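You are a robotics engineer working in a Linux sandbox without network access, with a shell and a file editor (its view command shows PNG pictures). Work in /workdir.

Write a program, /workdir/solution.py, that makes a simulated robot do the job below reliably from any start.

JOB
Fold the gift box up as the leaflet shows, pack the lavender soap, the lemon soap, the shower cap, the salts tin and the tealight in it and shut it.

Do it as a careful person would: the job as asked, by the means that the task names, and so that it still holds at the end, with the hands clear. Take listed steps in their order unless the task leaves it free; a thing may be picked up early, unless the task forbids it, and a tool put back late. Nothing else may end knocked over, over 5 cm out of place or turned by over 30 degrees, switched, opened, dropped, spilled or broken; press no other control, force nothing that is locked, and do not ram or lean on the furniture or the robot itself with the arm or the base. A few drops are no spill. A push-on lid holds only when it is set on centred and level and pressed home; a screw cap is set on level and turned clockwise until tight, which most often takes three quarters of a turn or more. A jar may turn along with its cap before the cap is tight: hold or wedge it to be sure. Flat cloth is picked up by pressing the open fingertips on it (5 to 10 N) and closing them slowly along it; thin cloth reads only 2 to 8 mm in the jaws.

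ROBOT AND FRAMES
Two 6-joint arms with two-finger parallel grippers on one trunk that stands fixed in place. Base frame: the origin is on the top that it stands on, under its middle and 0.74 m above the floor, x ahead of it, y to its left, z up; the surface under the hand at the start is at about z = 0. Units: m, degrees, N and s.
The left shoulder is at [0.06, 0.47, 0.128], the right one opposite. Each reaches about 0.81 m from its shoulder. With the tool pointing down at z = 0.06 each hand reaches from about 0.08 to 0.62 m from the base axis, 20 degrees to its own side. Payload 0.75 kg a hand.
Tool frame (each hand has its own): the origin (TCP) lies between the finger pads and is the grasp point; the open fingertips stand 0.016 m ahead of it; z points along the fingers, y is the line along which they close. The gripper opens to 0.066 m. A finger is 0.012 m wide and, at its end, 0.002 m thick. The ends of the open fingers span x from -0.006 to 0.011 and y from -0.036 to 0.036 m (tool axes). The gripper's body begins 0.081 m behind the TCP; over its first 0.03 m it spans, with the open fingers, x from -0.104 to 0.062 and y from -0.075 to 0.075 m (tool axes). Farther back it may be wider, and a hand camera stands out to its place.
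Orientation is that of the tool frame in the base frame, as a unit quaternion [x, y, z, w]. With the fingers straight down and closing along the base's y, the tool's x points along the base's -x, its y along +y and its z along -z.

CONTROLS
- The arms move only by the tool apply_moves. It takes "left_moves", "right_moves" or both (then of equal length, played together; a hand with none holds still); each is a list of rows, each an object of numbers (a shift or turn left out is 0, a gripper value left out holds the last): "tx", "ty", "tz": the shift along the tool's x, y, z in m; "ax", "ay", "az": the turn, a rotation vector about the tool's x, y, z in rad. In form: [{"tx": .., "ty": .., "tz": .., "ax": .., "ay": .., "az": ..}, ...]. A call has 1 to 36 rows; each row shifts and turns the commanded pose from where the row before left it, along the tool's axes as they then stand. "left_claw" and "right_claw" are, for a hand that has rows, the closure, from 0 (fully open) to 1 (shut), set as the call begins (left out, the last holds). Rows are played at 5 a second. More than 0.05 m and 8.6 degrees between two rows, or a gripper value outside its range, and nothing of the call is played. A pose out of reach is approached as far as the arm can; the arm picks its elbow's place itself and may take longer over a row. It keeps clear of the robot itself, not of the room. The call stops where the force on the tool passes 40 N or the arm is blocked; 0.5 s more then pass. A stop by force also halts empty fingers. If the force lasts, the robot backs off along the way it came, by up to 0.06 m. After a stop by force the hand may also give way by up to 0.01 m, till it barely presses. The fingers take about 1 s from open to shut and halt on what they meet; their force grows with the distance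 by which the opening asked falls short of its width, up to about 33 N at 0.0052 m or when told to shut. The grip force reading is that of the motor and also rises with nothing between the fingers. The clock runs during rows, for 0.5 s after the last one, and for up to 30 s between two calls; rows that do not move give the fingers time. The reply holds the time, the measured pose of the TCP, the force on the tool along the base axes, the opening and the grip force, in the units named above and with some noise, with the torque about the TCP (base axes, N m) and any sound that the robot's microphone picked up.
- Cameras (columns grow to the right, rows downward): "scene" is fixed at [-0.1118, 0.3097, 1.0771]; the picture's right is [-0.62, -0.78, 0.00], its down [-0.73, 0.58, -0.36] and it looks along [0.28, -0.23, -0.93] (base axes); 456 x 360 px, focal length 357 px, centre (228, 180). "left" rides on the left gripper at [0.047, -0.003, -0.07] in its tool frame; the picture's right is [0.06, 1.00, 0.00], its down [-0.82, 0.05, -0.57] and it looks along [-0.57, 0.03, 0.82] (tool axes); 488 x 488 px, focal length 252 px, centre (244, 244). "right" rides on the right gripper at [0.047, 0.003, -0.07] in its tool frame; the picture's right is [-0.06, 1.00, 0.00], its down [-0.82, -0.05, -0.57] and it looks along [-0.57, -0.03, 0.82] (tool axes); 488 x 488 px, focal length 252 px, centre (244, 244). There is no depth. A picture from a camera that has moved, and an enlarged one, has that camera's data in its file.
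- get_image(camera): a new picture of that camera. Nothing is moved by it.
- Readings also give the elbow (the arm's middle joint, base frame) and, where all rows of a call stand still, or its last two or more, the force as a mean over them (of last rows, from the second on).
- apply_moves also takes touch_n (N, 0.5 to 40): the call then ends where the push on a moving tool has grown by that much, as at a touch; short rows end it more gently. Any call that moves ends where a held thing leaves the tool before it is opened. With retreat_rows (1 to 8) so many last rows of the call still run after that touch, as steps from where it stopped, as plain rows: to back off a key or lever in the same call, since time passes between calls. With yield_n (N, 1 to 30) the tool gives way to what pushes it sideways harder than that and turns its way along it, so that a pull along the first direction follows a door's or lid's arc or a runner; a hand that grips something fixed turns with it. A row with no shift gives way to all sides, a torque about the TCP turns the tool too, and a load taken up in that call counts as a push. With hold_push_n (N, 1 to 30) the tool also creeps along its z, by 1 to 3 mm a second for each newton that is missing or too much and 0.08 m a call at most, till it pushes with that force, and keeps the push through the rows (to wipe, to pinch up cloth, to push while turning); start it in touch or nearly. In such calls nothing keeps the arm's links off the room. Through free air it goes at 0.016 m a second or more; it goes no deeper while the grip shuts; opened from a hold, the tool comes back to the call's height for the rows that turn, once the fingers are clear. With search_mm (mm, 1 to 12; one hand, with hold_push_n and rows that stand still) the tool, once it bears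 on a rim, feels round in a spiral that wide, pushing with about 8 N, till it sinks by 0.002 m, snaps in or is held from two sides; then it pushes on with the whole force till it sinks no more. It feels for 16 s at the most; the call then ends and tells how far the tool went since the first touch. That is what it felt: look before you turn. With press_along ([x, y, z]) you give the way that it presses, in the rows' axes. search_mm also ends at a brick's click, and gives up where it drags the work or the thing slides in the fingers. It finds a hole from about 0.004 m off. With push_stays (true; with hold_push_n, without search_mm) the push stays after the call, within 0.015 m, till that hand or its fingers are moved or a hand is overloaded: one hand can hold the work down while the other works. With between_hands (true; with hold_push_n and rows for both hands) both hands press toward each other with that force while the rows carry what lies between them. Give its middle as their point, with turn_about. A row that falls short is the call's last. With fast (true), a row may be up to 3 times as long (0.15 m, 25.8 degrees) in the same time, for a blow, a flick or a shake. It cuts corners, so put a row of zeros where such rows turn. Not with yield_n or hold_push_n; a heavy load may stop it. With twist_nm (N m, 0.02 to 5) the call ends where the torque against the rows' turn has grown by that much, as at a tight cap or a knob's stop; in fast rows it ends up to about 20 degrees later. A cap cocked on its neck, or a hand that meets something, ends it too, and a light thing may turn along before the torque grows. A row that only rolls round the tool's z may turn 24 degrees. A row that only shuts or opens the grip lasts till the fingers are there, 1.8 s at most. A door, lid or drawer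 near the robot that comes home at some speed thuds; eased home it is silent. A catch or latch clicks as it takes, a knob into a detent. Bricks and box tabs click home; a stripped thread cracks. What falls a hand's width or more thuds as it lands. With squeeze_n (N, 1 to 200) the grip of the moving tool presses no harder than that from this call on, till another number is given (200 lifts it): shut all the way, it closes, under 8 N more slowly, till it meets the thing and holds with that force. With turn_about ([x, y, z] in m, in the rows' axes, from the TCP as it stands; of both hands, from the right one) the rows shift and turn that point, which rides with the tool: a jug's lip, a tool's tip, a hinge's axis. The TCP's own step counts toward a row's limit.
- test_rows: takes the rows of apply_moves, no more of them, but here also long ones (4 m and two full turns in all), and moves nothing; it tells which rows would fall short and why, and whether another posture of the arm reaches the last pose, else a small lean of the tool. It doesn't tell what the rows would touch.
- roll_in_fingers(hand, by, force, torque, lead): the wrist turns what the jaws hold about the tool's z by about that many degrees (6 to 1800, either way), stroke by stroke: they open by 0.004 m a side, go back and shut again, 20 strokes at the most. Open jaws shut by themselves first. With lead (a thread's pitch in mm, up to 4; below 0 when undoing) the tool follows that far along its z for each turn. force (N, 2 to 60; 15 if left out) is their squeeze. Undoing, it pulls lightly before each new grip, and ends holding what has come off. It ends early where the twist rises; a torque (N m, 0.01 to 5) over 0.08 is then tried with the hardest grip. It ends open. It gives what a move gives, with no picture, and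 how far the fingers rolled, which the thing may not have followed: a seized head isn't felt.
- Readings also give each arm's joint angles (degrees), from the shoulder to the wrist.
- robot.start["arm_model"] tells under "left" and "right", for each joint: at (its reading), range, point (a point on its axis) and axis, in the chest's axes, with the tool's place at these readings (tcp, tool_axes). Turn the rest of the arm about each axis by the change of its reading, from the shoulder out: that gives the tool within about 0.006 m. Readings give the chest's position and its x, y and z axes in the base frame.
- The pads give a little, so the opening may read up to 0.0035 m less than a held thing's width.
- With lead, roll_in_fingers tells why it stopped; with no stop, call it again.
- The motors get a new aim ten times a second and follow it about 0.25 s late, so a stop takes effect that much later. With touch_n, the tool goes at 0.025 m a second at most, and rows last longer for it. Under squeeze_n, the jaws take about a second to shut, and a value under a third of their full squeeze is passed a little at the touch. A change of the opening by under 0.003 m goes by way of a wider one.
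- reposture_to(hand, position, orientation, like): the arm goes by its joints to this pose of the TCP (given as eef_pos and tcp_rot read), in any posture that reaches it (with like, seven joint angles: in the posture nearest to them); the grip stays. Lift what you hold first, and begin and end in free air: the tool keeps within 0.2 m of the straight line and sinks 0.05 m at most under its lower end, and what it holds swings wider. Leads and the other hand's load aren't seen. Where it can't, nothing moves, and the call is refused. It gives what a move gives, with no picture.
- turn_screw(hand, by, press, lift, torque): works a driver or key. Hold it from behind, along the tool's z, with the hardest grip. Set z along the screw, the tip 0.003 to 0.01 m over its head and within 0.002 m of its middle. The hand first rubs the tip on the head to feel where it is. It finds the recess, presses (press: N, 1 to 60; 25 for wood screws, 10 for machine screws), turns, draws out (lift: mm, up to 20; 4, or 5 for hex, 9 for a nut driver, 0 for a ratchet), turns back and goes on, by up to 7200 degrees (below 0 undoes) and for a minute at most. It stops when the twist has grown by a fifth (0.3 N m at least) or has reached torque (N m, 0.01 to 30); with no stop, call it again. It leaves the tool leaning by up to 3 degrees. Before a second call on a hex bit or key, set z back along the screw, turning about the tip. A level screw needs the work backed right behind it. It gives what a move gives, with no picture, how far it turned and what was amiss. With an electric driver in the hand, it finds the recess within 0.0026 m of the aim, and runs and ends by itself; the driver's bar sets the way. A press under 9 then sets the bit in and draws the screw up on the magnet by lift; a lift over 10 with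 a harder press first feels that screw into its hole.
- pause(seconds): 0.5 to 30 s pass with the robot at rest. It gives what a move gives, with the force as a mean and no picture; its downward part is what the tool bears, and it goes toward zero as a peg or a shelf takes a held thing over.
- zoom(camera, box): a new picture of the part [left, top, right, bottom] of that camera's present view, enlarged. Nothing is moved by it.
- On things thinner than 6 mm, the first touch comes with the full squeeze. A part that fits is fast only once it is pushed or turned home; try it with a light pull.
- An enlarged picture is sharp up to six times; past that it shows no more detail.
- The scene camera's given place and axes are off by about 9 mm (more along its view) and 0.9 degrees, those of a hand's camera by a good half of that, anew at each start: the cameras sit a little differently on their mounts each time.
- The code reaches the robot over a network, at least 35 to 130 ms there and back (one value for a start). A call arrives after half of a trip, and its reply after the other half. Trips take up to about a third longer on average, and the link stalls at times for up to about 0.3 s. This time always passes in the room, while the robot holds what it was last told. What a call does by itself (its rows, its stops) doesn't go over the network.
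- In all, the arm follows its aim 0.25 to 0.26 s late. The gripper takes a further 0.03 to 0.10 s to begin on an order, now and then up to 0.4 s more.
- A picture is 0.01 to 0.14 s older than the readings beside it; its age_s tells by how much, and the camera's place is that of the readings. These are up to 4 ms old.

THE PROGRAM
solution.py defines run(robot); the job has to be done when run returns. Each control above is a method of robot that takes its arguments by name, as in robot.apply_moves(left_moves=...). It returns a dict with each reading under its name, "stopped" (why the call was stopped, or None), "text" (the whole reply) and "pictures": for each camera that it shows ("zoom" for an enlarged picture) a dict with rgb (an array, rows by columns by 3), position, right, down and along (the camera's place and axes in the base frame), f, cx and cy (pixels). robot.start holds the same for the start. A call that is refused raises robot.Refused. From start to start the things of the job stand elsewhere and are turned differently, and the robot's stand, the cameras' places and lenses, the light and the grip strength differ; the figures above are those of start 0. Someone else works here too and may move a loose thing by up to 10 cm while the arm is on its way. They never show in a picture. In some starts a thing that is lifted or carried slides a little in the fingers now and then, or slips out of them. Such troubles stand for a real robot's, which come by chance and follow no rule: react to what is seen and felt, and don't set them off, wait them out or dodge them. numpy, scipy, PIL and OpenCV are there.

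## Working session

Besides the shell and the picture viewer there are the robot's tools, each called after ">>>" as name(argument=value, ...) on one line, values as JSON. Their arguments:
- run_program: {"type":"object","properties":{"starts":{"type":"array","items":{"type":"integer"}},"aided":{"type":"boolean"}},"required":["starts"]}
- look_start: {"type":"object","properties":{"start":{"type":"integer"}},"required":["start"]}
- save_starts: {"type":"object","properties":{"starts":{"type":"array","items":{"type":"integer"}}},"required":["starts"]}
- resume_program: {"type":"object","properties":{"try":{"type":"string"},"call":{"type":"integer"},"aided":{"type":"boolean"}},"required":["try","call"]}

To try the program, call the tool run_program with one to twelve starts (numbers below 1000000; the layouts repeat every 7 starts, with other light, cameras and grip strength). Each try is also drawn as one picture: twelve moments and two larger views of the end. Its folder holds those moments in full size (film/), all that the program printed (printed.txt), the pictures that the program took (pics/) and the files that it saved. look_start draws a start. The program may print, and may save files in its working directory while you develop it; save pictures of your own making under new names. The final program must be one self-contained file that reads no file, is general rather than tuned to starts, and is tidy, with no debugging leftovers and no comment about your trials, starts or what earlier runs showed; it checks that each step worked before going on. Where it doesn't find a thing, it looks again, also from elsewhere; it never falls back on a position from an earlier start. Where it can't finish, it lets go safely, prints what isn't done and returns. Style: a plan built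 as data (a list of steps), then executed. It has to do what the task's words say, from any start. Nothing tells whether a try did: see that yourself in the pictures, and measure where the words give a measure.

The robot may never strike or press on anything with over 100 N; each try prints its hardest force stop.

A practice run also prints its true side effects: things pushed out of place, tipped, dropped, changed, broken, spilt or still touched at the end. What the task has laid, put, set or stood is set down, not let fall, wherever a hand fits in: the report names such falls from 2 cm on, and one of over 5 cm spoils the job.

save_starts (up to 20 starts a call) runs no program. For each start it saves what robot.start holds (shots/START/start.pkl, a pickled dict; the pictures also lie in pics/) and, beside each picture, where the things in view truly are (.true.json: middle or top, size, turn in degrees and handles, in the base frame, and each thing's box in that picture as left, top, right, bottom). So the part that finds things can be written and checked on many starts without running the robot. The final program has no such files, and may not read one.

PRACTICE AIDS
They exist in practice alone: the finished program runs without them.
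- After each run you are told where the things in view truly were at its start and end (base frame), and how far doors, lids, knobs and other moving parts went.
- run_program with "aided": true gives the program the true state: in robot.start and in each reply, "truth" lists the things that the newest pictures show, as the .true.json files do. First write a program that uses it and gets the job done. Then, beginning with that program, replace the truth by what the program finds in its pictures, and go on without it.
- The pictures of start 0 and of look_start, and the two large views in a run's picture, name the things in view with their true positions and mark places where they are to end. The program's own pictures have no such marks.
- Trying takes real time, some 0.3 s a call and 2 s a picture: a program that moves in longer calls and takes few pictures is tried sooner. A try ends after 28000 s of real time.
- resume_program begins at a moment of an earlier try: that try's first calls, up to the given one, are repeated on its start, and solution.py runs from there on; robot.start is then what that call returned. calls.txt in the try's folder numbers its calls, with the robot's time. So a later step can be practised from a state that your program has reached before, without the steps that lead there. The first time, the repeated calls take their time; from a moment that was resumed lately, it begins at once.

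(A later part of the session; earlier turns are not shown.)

```bash
cd /workdir; cat src/kin.py src/body.py src/card.py
```

```text
import collections
import contextlib
import copy
import functools
import itertools

import cv2
import numpy as np
from scipy import ndimage
from scipy.spatial import cKDTree
from scipy.spatial.distance import cdist
from scipy.spatial.transform import Rotation

# ---------------------------------------------------------------- poses (4 x 4, may be stacked)
X, Y, Z = np.eye(3)


def vec(*a):
    return np.array(a, float)


def unit(v):
    return np.asarray(v, float) / np.linalg.norm(v)


def cos(degrees):
    return np.cos(np.radians(degrees))


def sin(degrees):
    return np.sin(np.radians(degrees))


def angle_of(y, x):
    return np.degrees(np.arctan2(y, x))


def turn(axis, degrees):
    """Rotation about the x, y or z axis (0, 1, 2)."""
    i, j = (axis + 1) % 3, (axis + 2) % 3
    R = np.zeros(np.shape(degrees) + (3, 3))
    R[..., axis, axis] = 1
    R[..., i, i] = R[..., j, j] = cos(degrees)
    R[..., j, i] = sin(degrees)
    R[..., i, j] = -R[..., j, i]
    return R


def expm(w):
    return cv2.Rodrigues(np.asarray(w, float))[0]


def logm(R):
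    return Rotation.from_matrix(R).as_rotvec()


def pose(p=(0, 0, 0), R=np.eye(3)):
    T = np.zeros(np.broadcast_shapes(np.shape(p)[:-1], np.shape(R)[:-2]) + (4, 4))
    T[..., :3, :3], T[..., :3, 3], T[..., 3, 3] = R, p, 1
    return T


def flat(x, y, yaw):
    return pose(np.stack([x, y, 0 * x], -1), turn(2, yaw))


def yaw_of(T):
    return angle_of(T[..., 1, 0], T[..., 0, 0])


def apply(T, points):
    points = np.asarray(points, float)
    if points.ndim == 1:
        return T[..., :3, :3] @ points + T[..., :3, 3]
    return points @ np.swapaxes(T[..., :3, :3], -1, -2) + T[..., None, :3, 3]


def raised(T, height):
    return pose(height * Z) @ T


def blend(a, b, step=0.03, swing=6.0):
    """Poses on the straight way from a to b, without a."""
    w, shift = logm(a[:3, :3].T @ b[:3, :3]), b[:3, 3] - a[:3, 3]
    n = max(1, int(np.ceil(max(np.linalg.norm(shift) / step, np.degrees(np.linalg.norm(w)) / swing) - 1e-6)))
    return [pose(a[:3, 3] + shift * k / n, a[:3, :3] @ expm(w * k / n)) for k in range(1, n + 1)]


def close_to(a, b, distance, degrees):
    return len(blend(a, b, distance, degrees)) == 1


# ---------------------------------------------------------------- kinematics
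SIGN = {"left": -1.0, "right": 1.0}
OTHER = {"left": "right", "right": "left"}
SHOULDER = {hand: vec(0.06, -0.47 * s, 0.128) for hand, s in SIGN.items()}
LOW, HIGH = vec(-150, -90, 20, -110, 12, -172), vec(150, 68, 172, 110, 123, 172)
STIFFNESS = vec(2.5, 3.0, 4.0, 0.8, 1.5, 0.5)  # N m per degree
TIP = 0.016
OPEN, NARROW = 0.066, 0.026


def chain(hand, q):
    """Joint points, joint axes and tool pose for six joint angles."""
    s, q = SIGN[hand], np.moveaxis(q, -1, 0)
    R2 = turn(2, s * q[0]) @ turn(1, q[1])
    R3 = R2 @ turn(1, q[2])
    R5 = R3 @ turn(2, s * q[3]) @ turn(1, q[4])
    elbow = SHOULDER[hand] + R2 @ vec(0.06, 0, 0.3)
    wrist = elbow + 0.3 * R3[..., 2]
    shoulder = SHOULDER[hand] + 0 * elbow
    points = np.stack([shoulder, shoulder, elbow, wrist, wrist, wrist], -2)
    axes = np.stack([s * Z + 0 * elbow, R2[..., 1], R2[..., 1], s * R3[..., 2], R5[..., 1], s * R5[..., 2]], -2)
    return points, axes, pose(wrist + 0.2 * R5[..., 2], R5 @ turn(2, s * q[5]))


def fk(hand, q):
    return chain(hand, q)[2]


def ik(hand, T):
    """Joint angles (elbow up) for a tool pose; a pose out of reach gives a stretched elbow."""
    s, R = SIGN[hand], T[..., :3, :3]
    w = T[..., :3, 3] - 0.2 * R[..., 2] - SHOULDER[hand]
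    upper, bend = np.hypot(0.06, 0.3), angle_of(0.06, 0.3)
    r, d = np.hypot(w[..., 0], w[..., 1]), np.linalg.norm(w, axis=-1)

    def corner(a, b, c):
        return np.degrees(np.arccos(np.clip((a * a + b * b - c * c) / (2 * a * b), -1, 1)))
    q1 = s * angle_of(w[..., 1], w[..., 0])
    q2 = angle_of(r, w[..., 2]) - corner(upper, d, 0.3) - bend
    q3 = 180 - corner(upper, 0.3, d) + bend
    M = np.swapaxes(turn(2, s * q1) @ turn(1, q2 + q3), -1, -2) @ R
    return np.stack([q1, q2, q3, s * angle_of(M[..., 1, 2], M[..., 0, 2]),
                     np.degrees(np.arccos(np.clip(M[..., 2, 2], -1, 1))),
                     s * angle_of(M[..., 2, 1], -M[..., 2, 0])], -1)


def digging(hand, q, direction):
    """How much harder a fingertip that sticks comes to press down, for each newton that the soft arm pushes it on."""
    points, axes, T = chain(hand, q)
    levers = np.cross(axes, T[..., None, :3, 3] - points)
    sink = levers[..., 2] / STIFFNESS
    return (sink * (levers * direction[..., None, :]).sum(-1)).sum(-1) / (sink * levers[..., 2]).sum(-1)


def aim(point, along, closing, at=(0, 0, TIP)):
    """Tool pose with the fingers along one direction, closing along another, and tool point `at` on a point."""
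    z = unit(along)
    y = unit(closing - z * (closing @ z))
    R = np.c_[np.cross(y, z), y, z]
    return pose(point - R @ vec(*at), R)


def leaning(toward, degrees, aside=X, aside_degrees=0):
    """Direction of fingers that point down while the wrist leans toward a side."""
    return unit(-Z - toward * np.tan(np.radians(degrees)) - aside * np.tan(np.radians(aside_degrees)))


# ---------------------------------------------------------------- clearance
FINGER = np.array([(0.002, 0.002, 0.011, 0.006), (0, 0.006, -0.004, 0.010), (-0.003, 0.011, -0.026, 0.016),
                   (-0.016, 0.016, -0.055, 0.016), (0.016, 0.016, -0.058, 0.016)])
PALM = np.array([(0, 0.045, -0.112, 0.034), (0, -0.045, -0.112, 0.034), (0, 0, -0.118, 0.04),
                 (-0.072, 0, -0.11, 0.035), (0.047, 0, -0.078, 0.02), (0, 0, -0.16, 0.042), (0, 0, -0.2, 0.045)])
FINGERS, HAND = 2 * len(FINGER), 2 * len(FINGER) + len(PALM)
MAST = [((0, 0), 0.055, 0.06), ((0, 0), 0.03, 1.3)]
STANDS = [((0, 0), 0.055, 0.03)] + [(SHOULDER[hand][:2], 0.11, 0.075) for hand in SIGN]


def with_radii(centres, radii):
    return np.concatenate([centres, np.broadcast_to(np.reshape(radii, (-1, 1)), centres.shape[:-1] + (1,))], -1)


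def hand_balls(T, width):
    """Balls (x, y, z, radius) that cover a hand: the fingers first, then the palm."""
    local = np.r_[FINGER, FINGER * (1, -1, 1, 1), PALM]
    spread = np.r_[[Y] * len(FINGER), [-Y] * len(FINGER), 0 * PALM[:, :3]] * np.asarray(width)[..., None, None] / 2
    return with_radii(apply(T, local[:, :3] + spread), local[:, 3])


def balls(hand, q, width):
    """Balls that cover a whole arm."""
    points, _, T = chain(hand, q)
    shoulder, elbow, wrist = (points[..., None, k, :] for k in (1, 2, 3))
    return np.concatenate([hand_balls(T, width),
                           with_radii(wrist + np.linspace(0.2, 1, 5)[:, None] * (elbow - wrist), 0.042),
                           with_radii(elbow + np.linspace(0.25, 0.75, 3)[:, None] * (shoulder - elbow), 0.05)], -2)


def gap(a, b):
    """For each set of balls in a, the least distance to the balls b."""
    if not len(b):
        return np.ones(a.shape[:-2])
    apart = (cdist(a.reshape(-1, 4)[:, :3], b[:, :3]) - b[:, 3]).min(1)
    return (apart.reshape(a.shape[:-1]) - a[..., 3]).min(-1)


def point_gap(a, points):
    """For each set of balls, the least distance to some points, up to 5 cm."""
    if not len(points):
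        return np.ones(a.shape[:-2])
    return (np.minimum(cKDTree(points).query(a[..., :3], distance_upper_bound=0.1)[0], 0.1) - a[..., 3]).min(-1)


def post_gap(a, xy, radius, top):
    """For each set of balls, the least distance to an upright cylinder."""
    out, up = np.hypot(a[..., 0] - xy[0], a[..., 1] - xy[1]) - radius, a[..., 2] - top
    return (np.where((out > 0) & (up > 0), np.hypot(out, up), np.maximum(out, up)) - a[..., 3]).min(-1)


def joint_room(q):
    """Room left to the joint limits; a degree counts as 2 mm."""
    return 0.002 * np.minimum(q - LOW, HIGH - q).min(-1)


def own_gap(hand, q, a):
    """Room left to the joint limits, the table, the arm's base and the mast."""
    base = SHOULDER[hand][:2]
    gaps = [joint_room(q), (a[..., FINGERS:, 2] - a[..., FINGERS:, 3]).min(-1) - 0.005,
            post_gap(a[..., :HAND, :], base, 0.12, 0.08), post_gap(a[..., :HAND, :], base, 0.08, 0.18)]
    return np.min(gaps + [post_gap(a, *post) for post in MAST], 0)


# ---------------------------------------------------------------- the blank
# Box frame: origin under the middle of the floor panel, +y toward the lid, z up.
CARD = 0.003
HX, HY, WALL = 0.1015, 0.0915, 0.053
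EAR_Y, TOP_Y, INNER_Y, LID_Y, FLAP_Y, WING_X = 0.0885, 0.1445, 0.151, 0.145, 0.3175, 0.0975


def make_panels():
    """name: (parent, point on the crease, crease axis, outline); folding up turns about the axis."""
    def both(half):
        return [(x, y) for x, y in half] + [(-x, y) for x, y in half[::-1]]
    panels = {
        "floor": (None, None, None, both([(HX, -HY), (HX, HY)])),
        "front": ("floor", (0, -HY), (-1, 0), both([(0.1028, -TOP_Y), (0.1028, -HY)])),
        "top": ("front", (0, -TOP_Y), (-1, 0), both([(0.0988, -INNER_Y), (0.0988, -TOP_Y)])),
        "inner": ("top", (0, -INNER_Y), (-1, 0), both([(0.097, -0.2025), (0.0988, -INNER_Y)])),
        "back": ("floor", (0, HY), (1, 0), both([(HX, HY), (HX, LID_Y)])),
        "lid": ("back", (0, LID_Y), (1, 0), both([(WING_X, LID_Y), (WING_X, FLAP_Y)])),
        "flap": ("lid", (0, FLAP_Y), (1, 0), both([(0.0917, FLAP_Y), (0.0802, 0.3615)])),
    }
    for s, tag in ((1, "+"), (-1, "-")):
        def put(points, t=1):
            return [(s * x, t * y) for x, y in points][::s * t]
        panels["side" + tag] = ("floor", (s * HX, 0), (0, -s),
                                put([(HX, -EAR_Y), (0.1544, -EAR_Y), (0.1544, EAR_Y), (HX, EAR_Y)]))
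        ear = [(0.1043, EAR_Y), (0.1524, EAR_Y), (0.1524, 0.1283), (0.1428, 0.1483), (0.1043, 0.1483)]
        panels["front ear" + tag] = ("side" + tag, (0, -EAR_Y), (-1, 0), put(ear, -1))
        panels["back ear" + tag] = ("side" + tag, (0, EAR_Y), (1, 0), put(ear))
        panels["wing" + tag] = ("lid", (s * WING_X, 0), (0, -s),
                                put([(WING_X, 0.1515), (0.110, 0.1555), (0.1215, 0.166), (0.132, 0.181),
                                     (0.1419, 0.200), (0.1419, 0.2925), (WING_X, 0.309)]))
    return panels


PANELS = make_panels()
NAMES = list(PANELS)
HINGES = NAMES[1:]
TABS = [[(s * 0.039, -0.2025), (s * 0.040, -0.2055), (s * 0.072, -0.2055), (s * 0.073, -0.2025)][::s] for s in (1, -1)]
PLATES = [(name, PANELS[name][3]) for name in NAMES] + [("inner", tab) for tab in TABS]


def frames(angles):
    """For each panel the pose that takes its flat coordinates into the box frame."""
    out = {"floor": np.eye(4)}
    for name, (parent, point, axis, _) in PANELS.items():
        if parent:
            R, pivot = expm(np.radians(angles.get(name, 0.0)) * vec(*axis, 0)), vec(*point, CARD / 2)
            out[name] = out[parent] @ pose(pivot - R @ pivot, R)
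    return out


def sides(outline):
    """Both ends and the outward normal of each side of an outline that runs anticlockwise."""
    ends = zip(np.array(outline), np.roll(outline, -1, 0))
    return [(a, b, unit(vec(b[1] - a[1], a[0] - b[0]))) for a, b in ends]


def inside(outline, xy):
    return np.all([(xy - a) @ normal < 0 for a, _, normal in sides(outline)], 0)


def along_sides(outline, gap):
    """Evenly spread points on an outline, each with the direction of its side."""
    counts = [round(np.linalg.norm(b - a) / gap) for a, b, _ in sides(outline)]
    return [(*(a + (b - a) * (k + 0.5) / n), *unit(b - a)) for (a, b, _), n in zip(sides(outline), counts) for k in range(n)]


def make_cover(outline, gap=0.02):
    """Points that cover a panel."""
    grid = np.mgrid[-0.16:0.16:gap, -0.21:0.37:gap].reshape(2, -1).T
    xy = np.r_[np.array(along_sides(outline, 0.015))[:, :2], grid[inside(outline, grid)], outline]
    return np.c_[xy, np.full(len(xy), CARD / 2)]


COVER = {name: make_cover(PANELS[name][3]) for name in NAMES}


def card_points(angles, names=NAMES):
    places = frames(angles)
    return np.concatenate([apply(places[name], COVER[name]) for name in names])


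def thinned(points, step=0.02):
    """Of the points in each cell of a grid, the one farthest from the box's long axis."""
    points = points[np.argsort(-np.abs(points[:, 0]) - 0.3 * np.abs(points[:, 1]))]
    cells = np.rint(points / step + (0, 0, 0.1)).astype(int) @ (1, 100, 10000)
    return points[np.unique(cells, return_index=True)[1]]
```

```bash
cd /workdir; cat src/item.py src/ground.py src/arm.py src/jobs.py
```

```text
# ---------------------------------------------------------------- the items
class Item:
    """A thing to be packed; its pose lies under its middle, with x along its length."""

    def __init__(self, name, size, slot, hue, saturation, skirt):
        self.name, self.size, self.slot, self.round = name, vec(*size), vec(*slot, CARD), size[0] == size[1]
        self.hue, self.saturation, self.skirt = hue, saturation, skirt
        self.pose, self.sure = None, 0.6 if hue is None else 0.45
        self.turns = pose(R=turn(2, np.arange(0, 180, 15) if self.round else [0]))
        x, y, z = self.size / 2
        if self.round:
            self.normals = turn(2, np.arange(0, 360, 15)) @ X
            self.rim, self.cores = x * self.normals, (x - z) * self.normals[::3]
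        else:
            edge = np.array(along_sides([(x, -y), (x, y), (-x, y), (-x, -y)], 0.008))
            self.rim, self.normals = edge[:, :3] * (1, 1, 0), edge[:, [3, 2, 0]] * (1, -1, 0)
            self.cores = vec(*[(i * (x - z), j * (y - z), 0) for i in (-1, -0.33, 0.33, 1) for j in (-1, 1)])

    @property
    def balls(self):
        return with_radii(apply(self.pose, self.cores + self.size[2] / 2 * Z), 0.575 * self.size[2])


# name, size, place in the box, hue (None: white), saturation, how far down its sides the colour goes
ITEMS = [("shower cap", (0.068, 0.04, 0.018), (-0.05, -0.03), 341, 0.26, 0.018),
         ("lavender soap", (0.062, 0.042, 0.02), (-0.05, 0.036), 260, 0.35, 0.02),
         ("lemon soap", (0.062, 0.042, 0.02), (0.04, 0.038), 52, 0.6, 0.02),
         ("salts tin", (0.05, 0.05, 0.02), (0.017, -0.026), 215, 0.55, 0.006),
         ("tealight", (0.038, 0.038, 0.018), (0.068, -0.03), None, 0, 0)]


# ---------------------------------------------------------------- the table and what stands on it
CELL, CORNER = 0.005, vec(-0.45, -0.75)
GRID = CORNER + CELL * np.stack(np.mgrid[:250, :300], -1)


def lookup(field, points, step=(CELL, CELL, 0.01)):
    n = field.ndim
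    index = np.rint((points[..., :n] - np.r_[CORNER, 0][:n]) / step[:n]).astype(int)
    return field[tuple(np.clip(index[..., k], 0, field.shape[k] - 1) for k in range(n))]


def depth(mask):
    """How far each cell lies inside a mask (below 0: outside)."""
    return CELL * (ndimage.distance_transform_edt(mask) - ndimage.distance_transform_edt(~mask))


class Ground:
    """Where the table bears, and the room around things that must not be touched."""

    def __init__(self, table, height):
        self.table = depth(table)
        solid = height[..., None] >= 0.01 * np.arange(42)
        solid[0, 0, 0] = True
        self.distance = ndimage.distance_transform_edt(~solid, sampling=(CELL, CELL, 0.01)).astype("f4")

    def gap(self, a):
        return (lookup(self.distance, a) - a[..., 3]).min(-1)

    def card_cost(self, boxes, card, slack=0.0):
        """What each box pose costs: the card keeps off things and on the table, and what is raised off the robot."""
        costs, high = [], card[:, 2] > 0.008
        for chunk in np.array_split(boxes, len(boxes) // 100 + 1):
            a = with_radii(apply(chunk, card), 0.002)
            room = np.minimum(self.gap(a), lookup(self.table, a).min(-1) + 0.07)
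            cost = 20 * np.maximum(-np.min([post_gap(a, xy, plate, 0.02) for xy, plate, _ in STANDS], 0), 0)
            for xy, plate, column in STANDS if high.any() else []:
                room = np.minimum(room, post_gap(a[:, high], xy, column, 1))
                cost += 60 * np.maximum(-post_gap(a[:, high], xy, plate, 0.02), 0)
            costs.append(np.where(room > -slack, cost + 100 * np.maximum(0.012 - room, 0), np.inf))
        return np.concatenate(costs)


# ---------------------------------------------------------------- the arms
ROW = ("tx", "ty", "tz", "ax", "ay", "az")


class Trouble(Exception):
    """A step cannot go on as planned."""


class Moved(Trouble):
    """A thing no longer lies where a move was planned for."""


class Arm:
    """One arm: turns true tool poses into rows, allowing for joint offsets, sag and friction."""

    def __init__(self, hand, reading):
        self.hand = hand
        self.offset, self.bias, self.push = np.zeros(6), np.zeros(6), np.zeros(3)
        self.firmness = 1.0
        self.read(reading)
        self.command, self.goal = self.raw, self.q

    def read(self, r):
        self.raw = pose(r[self.hand + "_eef_pos"], Rotation.from_quat(r[self.hand + "_tcp_rot"]).as_matrix())
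        coarse, fine = np.delete(vec(*r[self.hand + "_joint angles"]), 2), ik(self.hand, self.raw)
        self.q = fine if np.abs(fine - coarse).max() < 1.5 else coarse
        self.force, self.width = vec(*r[self.hand + "_force"]), r[self.hand + "_grip_width"]

    @property
    def pose(self):
        return fk(self.hand, self.q + self.offset)

    @property
    def aim(self):
        return fk(self.hand, self.goal + self.offset)

    @property
    def balls(self):
        return balls(self.hand, self.q + self.offset, self.width)

    def lag(self, q, way):
        """Where the joints come to rest relative to their command when they arrive moving that way."""
        points, axes, T = chain(self.hand, q)
        masses = ((0.8, 0.2 * points[1] + 0.8 * points[2]), (0.8, (points[2] + points[3]) / 2),
                  (0.9, points[3] + T[:3, :3] @ vec(-0.02, 0, 0.09)))
        load = sum(axes[1] @ np.cross(c - points[1], -9.8 * m * Z) for m, c in masses)
        friction = vec(0.17, 0.6 + 0.08 * load, 0.55, 0.15, 0.3, 0.22)
        return self.bias + vec(0, 0.2 * load - 0.5, 0, 0, 0, 0) - way * friction

    def eased(self, path):
        """The path with its last stretch slowed down, so that the soft joints do not swing past its end."""
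        a, b = ik(self.hand, ([self.aim] + path)[-2]), ik(self.hand, path[-1])
        if np.abs(b - a)[:3].max() < 1.2:
            return path
        return path[:-1] + [fk(self.hand, a + share * (b - a)) for share in (0.55, 0.85)] + path[-1:]

    def rows(self, path, push):
        """For each pose of the path, and two more to settle, the rows that lead there; push is a force to exert."""
        q, commands, way = self.q, [], np.zeros(6)
        self.push, before, push = push, self.push, push * (1, 1, self.firmness)
        for k, T in enumerate(path):
            new = ik(self.hand, T) - self.offset
            way = np.clip((new - q) / 0.12, -1, 1) if np.abs(new - q).max() > 1e-6 else way
            q = new
            points, axes, _ = chain(self.hand, q)
            force = push if k else (push + before * (1, 1, self.firmness)) / 2
            give = np.cross(axes, T[:3, 3] - points) @ force / STIFFNESS
            commands.append(fk(self.hand, q + give - self.lag(q, way)))
        give = np.cross(axes, T[:3, 3] - points) @ push / STIFFNESS
        commands += [fk(self.hand, q + give - self.lag(q, share * way)) for share in (1, 0.4)]
        self.goal = q
        groups = []
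        for command in commands:
            groups.append([])
            for T in blend(self.command, command, 0.048, 8.3):
                step = np.linalg.inv(self.command) @ T
                groups[-1].append(dict(zip(ROW, map(float, np.r_[step[:3, 3], logm(step[:3, :3])]))))
                self.command = T
        return groups

    def learn(self):
        """After a move through free air: take in how far the arm fell short."""
        miss, self.firmness = self.q - self.goal, 1.0
        if np.abs(miss).max() > 2.5:
            self.command = fk(self.hand, self.q - self.lag(self.q, 0))
        else:
            self.bias += 0.5 * np.clip(miss, -1, 1)

    def halt(self):
        self.command, self.goal, self.push = self.raw, self.q, np.zeros(3)


# ---------------------------------------------------------------- what each step asks of the hands
class Option:
    """One way for a hand to do its part: key poses in the box frame, and the line that it works on."""

    def __init__(self, keys, cost=0.0, line=np.nan, **details):
        self.keys, self.cost, self.line = np.array(keys), cost, line
        self.__dict__.update(details)


class Part:
    """All options of one hand in a job, and the jaws' opening at each key pose."""

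    def __init__(self, options, widths, hover=0.035, scrape=0 * X):
        if not options:
            raise Trouble("there is no room for the fingers")
        self.options, self.widths, self.scrape = options, np.r_[widths[0], widths], scrape
        keys = np.array([o.keys for o in options])
        self.keys = np.concatenate([raised(keys[:, :1], hover), keys], 1)
        self.balls = hand_balls(self.keys, self.widths)
        self.cost, self.line = np.array([(o.cost, o.line) for o in options]).T

    def only(self, good):
        return Part([o for o, keep in zip(self.options, good) if keep], self.widths[1:])

    def costs(self, hand, boxes, ground, slack=0.0):
        """For each box pose and option: what it costs this hand, infinite where it cannot."""
        costs = np.full((len(boxes), len(self.options)), np.inf)
        wrists = apply(boxes, self.keys[:, 1, :3, 3] - 0.2 * self.keys[:, 1, :3, 2])
        near = np.argwhere(np.linalg.norm(wrists - SHOULDER[hand], axis=-1) < 0.605)
        for chunk in np.array_split(near, len(near) * len(self.widths) // 2000 + 1):
            q = ik(hand, boxes[chunk[:, 0], None] @ self.keys[chunk[:, 1]])
            good = (joint_room(q).min(-1) > 0) & (np.abs(np.diff(q, axis=1)).max((1, 2), initial=0) < 120)
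            a = balls(hand, q[good], self.widths)
            room = np.minimum(own_gap(hand, q[good], a), ground.gap(a) - 0.004).min(1)
            room = np.minimum(room, lookup(ground.table, a[:, 1, [0, FINGERS // 2]]).min(-1))
            cramped = np.maximum(0.26 - np.linalg.norm(a[:, 1, 0, :2] - SHOULDER[hand][:2], axis=1), 0)
            jam = np.maximum(digging(hand, q[good, 1], boxes[chunk[good, 0], :3, :3] @ self.scrape) - 0.75, 0)
            cost = 100 * np.maximum(0.015 - room, 0) + 20 * cramped + 6 * jam
            costs[tuple(chunk[good].T)] = np.where(room > -slack, cost, np.inf)
        return costs + self.cost

    def arm(self, hand, box, option, keys=slice(None)):
        """Balls that cover the arm at the key poses of an option."""
        return balls(hand, ik(hand, box @ self.keys[option, keys]), self.widths[keys]).reshape(-1, 4)


class Job:
    """A working hand and a helping hand at the card, which passes through the given shapes.

    Each phase names the key poses of the one hand and of the other that are taken at the same time."""

    def __init__(self, work, hold, shapes, phases=((slice(None), slice(2)),)):
        points = np.concatenate([card_points(angles) for angles in shapes])
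        self.card, self.phases = thinned(points), phases
        hold = hold.only(point_gap(hold.balls[:, :2], points[points[:, 2] > 0.008]).min(1) > 0.005)
        off = np.nan_to_num(np.abs(work.line[:, None] - hold.line))
        pair = np.full(off.shape, np.inf)
        for k, a in enumerate(work.balls):
            near = np.flatnonzero(off[k] < 0.031)
            apart = np.min([gap(hold.balls[near, h][:, -1], a[w].reshape(-1, 4)) for w, h in phases], 0)
            pair[k, near] = np.where(apart > 0.014, 60 * np.maximum(0.03 - apart, 0) + 20 * off[k, near], np.inf)
        useful = np.isfinite(pair).any(0)
        self.work, self.hold, self.pair = work, hold.only(useful), pair[:, useful]

    def solve(self, boxes, ground, slack=0.0):
        """For each box pose the least cost, with the working hand and the two options that give it."""
        best, choice = np.full(len(boxes), np.inf), [None] * len(boxes)
        card = ground.card_cost(boxes, self.card, slack)
        for hand in SIGN:
            where = np.flatnonzero(np.isfinite(card))
            work = self.work.costs(hand, boxes[where], ground, slack)
            where, work = where[np.isfinite(work).any(1)], work[np.isfinite(work).any(1)]
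            for k, works, holds in zip(where, work, self.hold.costs(OTHER[hand], boxes[where], ground, slack)):
                table = works[:, None] + holds + self.pair + card[k]
                for _ in range(3):
                    w, h = np.unravel_index(table.argmin(), table.shape)
                    if table[w, h] >= best[k]:
                        break
                    if all(gap(self.work.arm(hand, boxes[k], w, a), self.hold.arm(OTHER[hand], boxes[k], h, b)) > 0.012
                           for a, b in self.phases):
                        best[k], choice[k] = table[w, h], (hand, w, h)
                    table[w, h] = np.inf
        return best, choice

    def prepare(self, cell, choice):
        hand, w, h = choice
        busy = [with_radii(apply(cell.box, self.card), 0.008),
                self.work.arm(hand, cell.box, w), self.hold.arm(OTHER[hand], cell.box, h)]
        clear_way(cell, np.concatenate(busy), cell.box)
        team = Team(cell, hand, self.work.options[w], self.hold.options[h])
        team.engage(self.work.widths[0])
        return team


def make_presses():
    """Poses of shut fingers that stand on the origin, upright or leaning, and what each costs."""
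    for heading, tilt in [(0, 0)] + list(itertools.product(range(0, 360, 45), (18, 34))):
        for roll in (0, 90, 180, 270):
            T = aim(np.zeros(3), leaning(turn(2, heading) @ X, tilt), turn(2, heading + roll) @ X)
            corners = apply(T, [(x, y, TIP) for x in (-0.006, 0.009) for y in (-0.002, 0.002)])
            yield raised(T, -corners[:, 2].min()), tilt / 60


PRESSES = list(make_presses())


def pressing(spots, across=None):
    """Ways to set the shut fingertips on one of these spots; the first spots are the better ones."""
    return Part([Option([pose(spot) @ T], 0.02 * rank + cost, np.nan if across is None else spot @ across)
                 for rank, spot in enumerate(np.array(spots)) for T, cost in PRESSES], [0])


class Lever:
    """Poses of a hand whose outer finger works on a flap that lies beyond a crease."""

    def __init__(self, crease, out, length, roll, aside=0):
        self.crease, self.out, self.length, self.roll, self.aside = vec(*crease, 0), out, length, roll, aside
        self.along = np.cross(Z, out)
        self.line = self.crease @ self.along

    def finger(self, out, height, tilt, width=OPEN):
        point = self.crease + out * self.out + (height + 0.0055 * sin(abs(self.aside))) * Z
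        return aim(point, leaning(self.out, tilt, self.along, self.aside), self.roll * self.out,
                   (0.002, self.roll * width / 2, TIP))

    def through(self, width, *stops):
        """Poses from the fingertip's places (mm out from the crease, mm up) and tilts."""
        return [self.finger(out / 1000, height / 1000, tilt, width) for out, height, tilt in stops]

    def rim(self, angle, more=0.0, height=0.0, tilt=5):
        """The fingertip at the flap's cut edge."""
        radius = self.length + more
        return self.finger(radius * cos(angle), radius * sin(angle) + height, tilt)

    def face(self, angle, width=NARROW):
        """The fingertip on the flap's outer face."""
        radius = self.length - np.interp(angle, (0, 40, 90), (0.004, 0.009, 0.012))
        return self.finger(radius * cos(angle), radius * sin(angle) + 0.001,
                           np.interp(angle, (20, 65, 150), (5, 15, 28)), width)


def flap_job(cell, fold):
    """Raise a side, a wing or the lid's flap."""
    name, angles, top = fold.name, cell.angles, fold.top
    s = -1 if name.endswith("-") else 1
    if name.startswith("side"):
        out, length, places = s * X, WALL, [(s * HX, y) for y in (0, 0.035, -0.035, 0.07, -0.07)]
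        spots = [(-s * x, y, CARD) for x in (0.02, 0.045) for y in (0, 0.025, -0.025, 0.05, -0.05, 0.075, -0.075)]
    elif name.startswith("wing"):
        out, length, places = s * X, 0.0444, [(s * WING_X, y) for y in (0.245, 0.212, 0.28)]
        spots = [(-s * x, y, CARD) for x in (0.02, 0.045) for y in (0.235, 0.21, 0.26, 0.185, 0.295)]
    else:
        out, length, places = Y, 0.044, [(x, FLAP_Y) for x in (0, 0.035, -0.035)]
        spots = [(x, y, CARD) for y in (0.2, 0.16) for x in (0, 0.03, -0.03, 0.06, -0.06)]
    levers = [Lever(place, out, length, roll, aside) for place in places for roll in (1, -1) for aside in (0, 20, -20)]
    works = [Option([v.rim(0, 0.012) if angles[name] < 45 else v.face(30, OPEN), v.face(30, OPEN), v.face(65, OPEN), v.face(top)],
                    0.05 * (k // 6) + abs(v.aside) / 25, v.line, lever=v) for k, v in enumerate(levers)]
    return Job(Part(works, [OPEN, OPEN, OPEN, NARROW], scrape=-out * (angles[name] < 4)), pressing(spots, np.cross(Z, out)),
               [{**angles, name: a} for a in (0, 20, 55, 90, top)])


def ear_pose(name, angle, roll, side=86.0):
    """An upright hand that holds an ear by its upper edge."""
    s, t = (-1 if name.endswith("-") else 1), (-1 if name.startswith("front") else 1)
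    along = vec(-s * sin(angle), t * cos(angle), 0)
    root = vec(s * (HX + 0.037 * cos(side) / sin(side)), t * EAR_Y, 0.037)
    return aim(root + 0.046 * along, -Z, roll * np.cross(Z, along), (0.002, 0, TIP))


def ear_job(cell, fold):
    name, angles, top = fold.name, cell.angles, fold.top
    works = [Option([ear_pose(name, a, roll) for a in np.linspace(0, top, 6)], roll=roll) for roll in (1, -1)]
    rows = (-0.06, 0, 0.06, 0.115) + (-0.115,) * int(angles["front"] < 3)
    spots = [(x, y, CARD) for y in rows for x in (-0.065, -0.02, 0.02, 0.065)]
    return Job(Part(works, [NARROW] + [0] * 5), pressing(spots), [{**angles, name: a} for a in (0, 45, 90, top)])


def front_job(cell, fold):
    angles, works = cell.angles, []
    for x, roll in itertools.product((0, -0.022, 0.022), (1, -1)):
        edge, wall = Lever((x, -INNER_Y), -Y, 0.0515, roll), Lever((x, -HY), -Y, 0, roll)
        keys = (wall.through(OPEN, (123, 0, 5), (113, 2, 25), (-24, 56, 15))
                + wall.through(0.045, (110, 60, 26), (0, 41, 26)) + wall.through(0, (0, 8, -8)))
        works.append(Option(keys, 5 * abs(x), wall.line, lever=edge, wall=wall))
    spots = [(x, y, CARD) for y in (0.03, 0.01, 0.055) for x in (0, -0.022, 0.022)]
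    shapes = [angles] + [{**angles, "front": f, "top": t} for f, t in ((25, 0), (55, 0), (90, 0), (90, 50), (90, 150))]
    return Job(Part(works, [OPEN] * 3 + [0.045, 0.045, 0], scrape=Y), pressing(spots, X), shapes)


def wing_pose(s, angle, roll):
    """A hand that holds a wing by its upper edge while back wall and lid are raised by this angle."""
    place = frames({"back": angle, "wing+": 90, "wing-": 90})["wing+" if s > 0 else "wing-"]
    return aim(apply(place, (s * (WING_X + 0.028), 0.208, CARD / 2)), leaning(-Y, 0.45 * angle), roll * X, (0.002, 0, TIP))


def lid_shapes(angles, turns):
    return [{**angles, "back": min(a, 90), "lid": max(a - 90, 0)} for a in turns]


def on_items():
    return pressing([(*slot, CARD + size[2]) for _, size, slot, *_ in ITEMS])


def back_job(cell, fold):
    angles, top = cell.angles, fold.top
    works = [Option([wing_pose(s, a, roll) for a in np.linspace(0, top, 4)], side=s, roll=roll)
             for s in (1, -1) for roll in (1, -1)]
    return Job(Part(works, [NARROW, 0, 0, NARROW]), on_items(), lid_shapes(angles, (0, 30, top)))


def lid_pose(option, angle, out=0.0, up=0.0):
    """Shut fingertips behind the lid, when back wall and lid together have turned by this angle."""
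    back = np.interp(angle, (0, 40, 90, 135, 150, 165, 182), (0.01, 0.016, 0.03, 0.04, 0.06, 0.072, 0.076))
    point = apply(frames(lid_shapes({}, [angle])[0])["lid"], (option.x, FLAP_Y - back, 0)) + (0, out, up)
    return aim(point, leaning(Y, option.tilt), option.roll * X, (0.008 if option.roll < 0 else -0.006, 0, TIP))


def guide_pose(press, angle, flap):
    """Fingertips, turned as in a pressing pose, on the outer face of the lid's flap."""
    place = frames({**lid_shapes({}, [angle])[0], "flap": flap})["flap"]
    point = apply(place, (np.clip(press[0, 3], -0.04, 0.04), FLAP_Y + 0.027, 0))
    corners = vec(*[(x, y, TIP) for x in (-0.006, 0.009) for y in (-0.002, 0.002)]) @ press[:3, :3].T
    return pose(point - corners[np.argmax(corners[:, 1])] * (0, 1, 1), press[:3, :3])


def guide_wait(press):
    return pose((0, -0.07, 0.012)) @ guide_pose(press, 155, 50)


def lid_job(cell, fold):
    start, works = cell.angles["back"] + cell.angles["lid"], []
    for x, (roll, tilt) in itertools.product((0, 0.04, -0.04), ((-1, 30), (-1, 38), (1, 38))):
        way = Option([], x=x, roll=roll, tilt=tilt)
        keys = [lid_pose(way, start, 0.048, 0.02), lid_pose(way, start, 0.04, -0.018)]
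        keys += [lid_pose(way, a) for a in (50, 80, 105, 135, 160, fold.top)]
        works.append(Option(keys, 5 * abs(x) + 0.1 * roll + 0.1, x=x, roll=roll, tilt=tilt))
    holds = [Option([T, guide_wait(T), guide_pose(T, 160, 104)], option.cost)
             for option in on_items().options for T in option.keys if T[1, 2] > 0.5]
    return Job(Part(works, [0] * 8), Part(holds, [0] * 3), lid_shapes(cell.angles, (start, 60, 90, 105)),
               ((slice(6), slice(2)), (slice(7, 8), slice(2, 4))))
```

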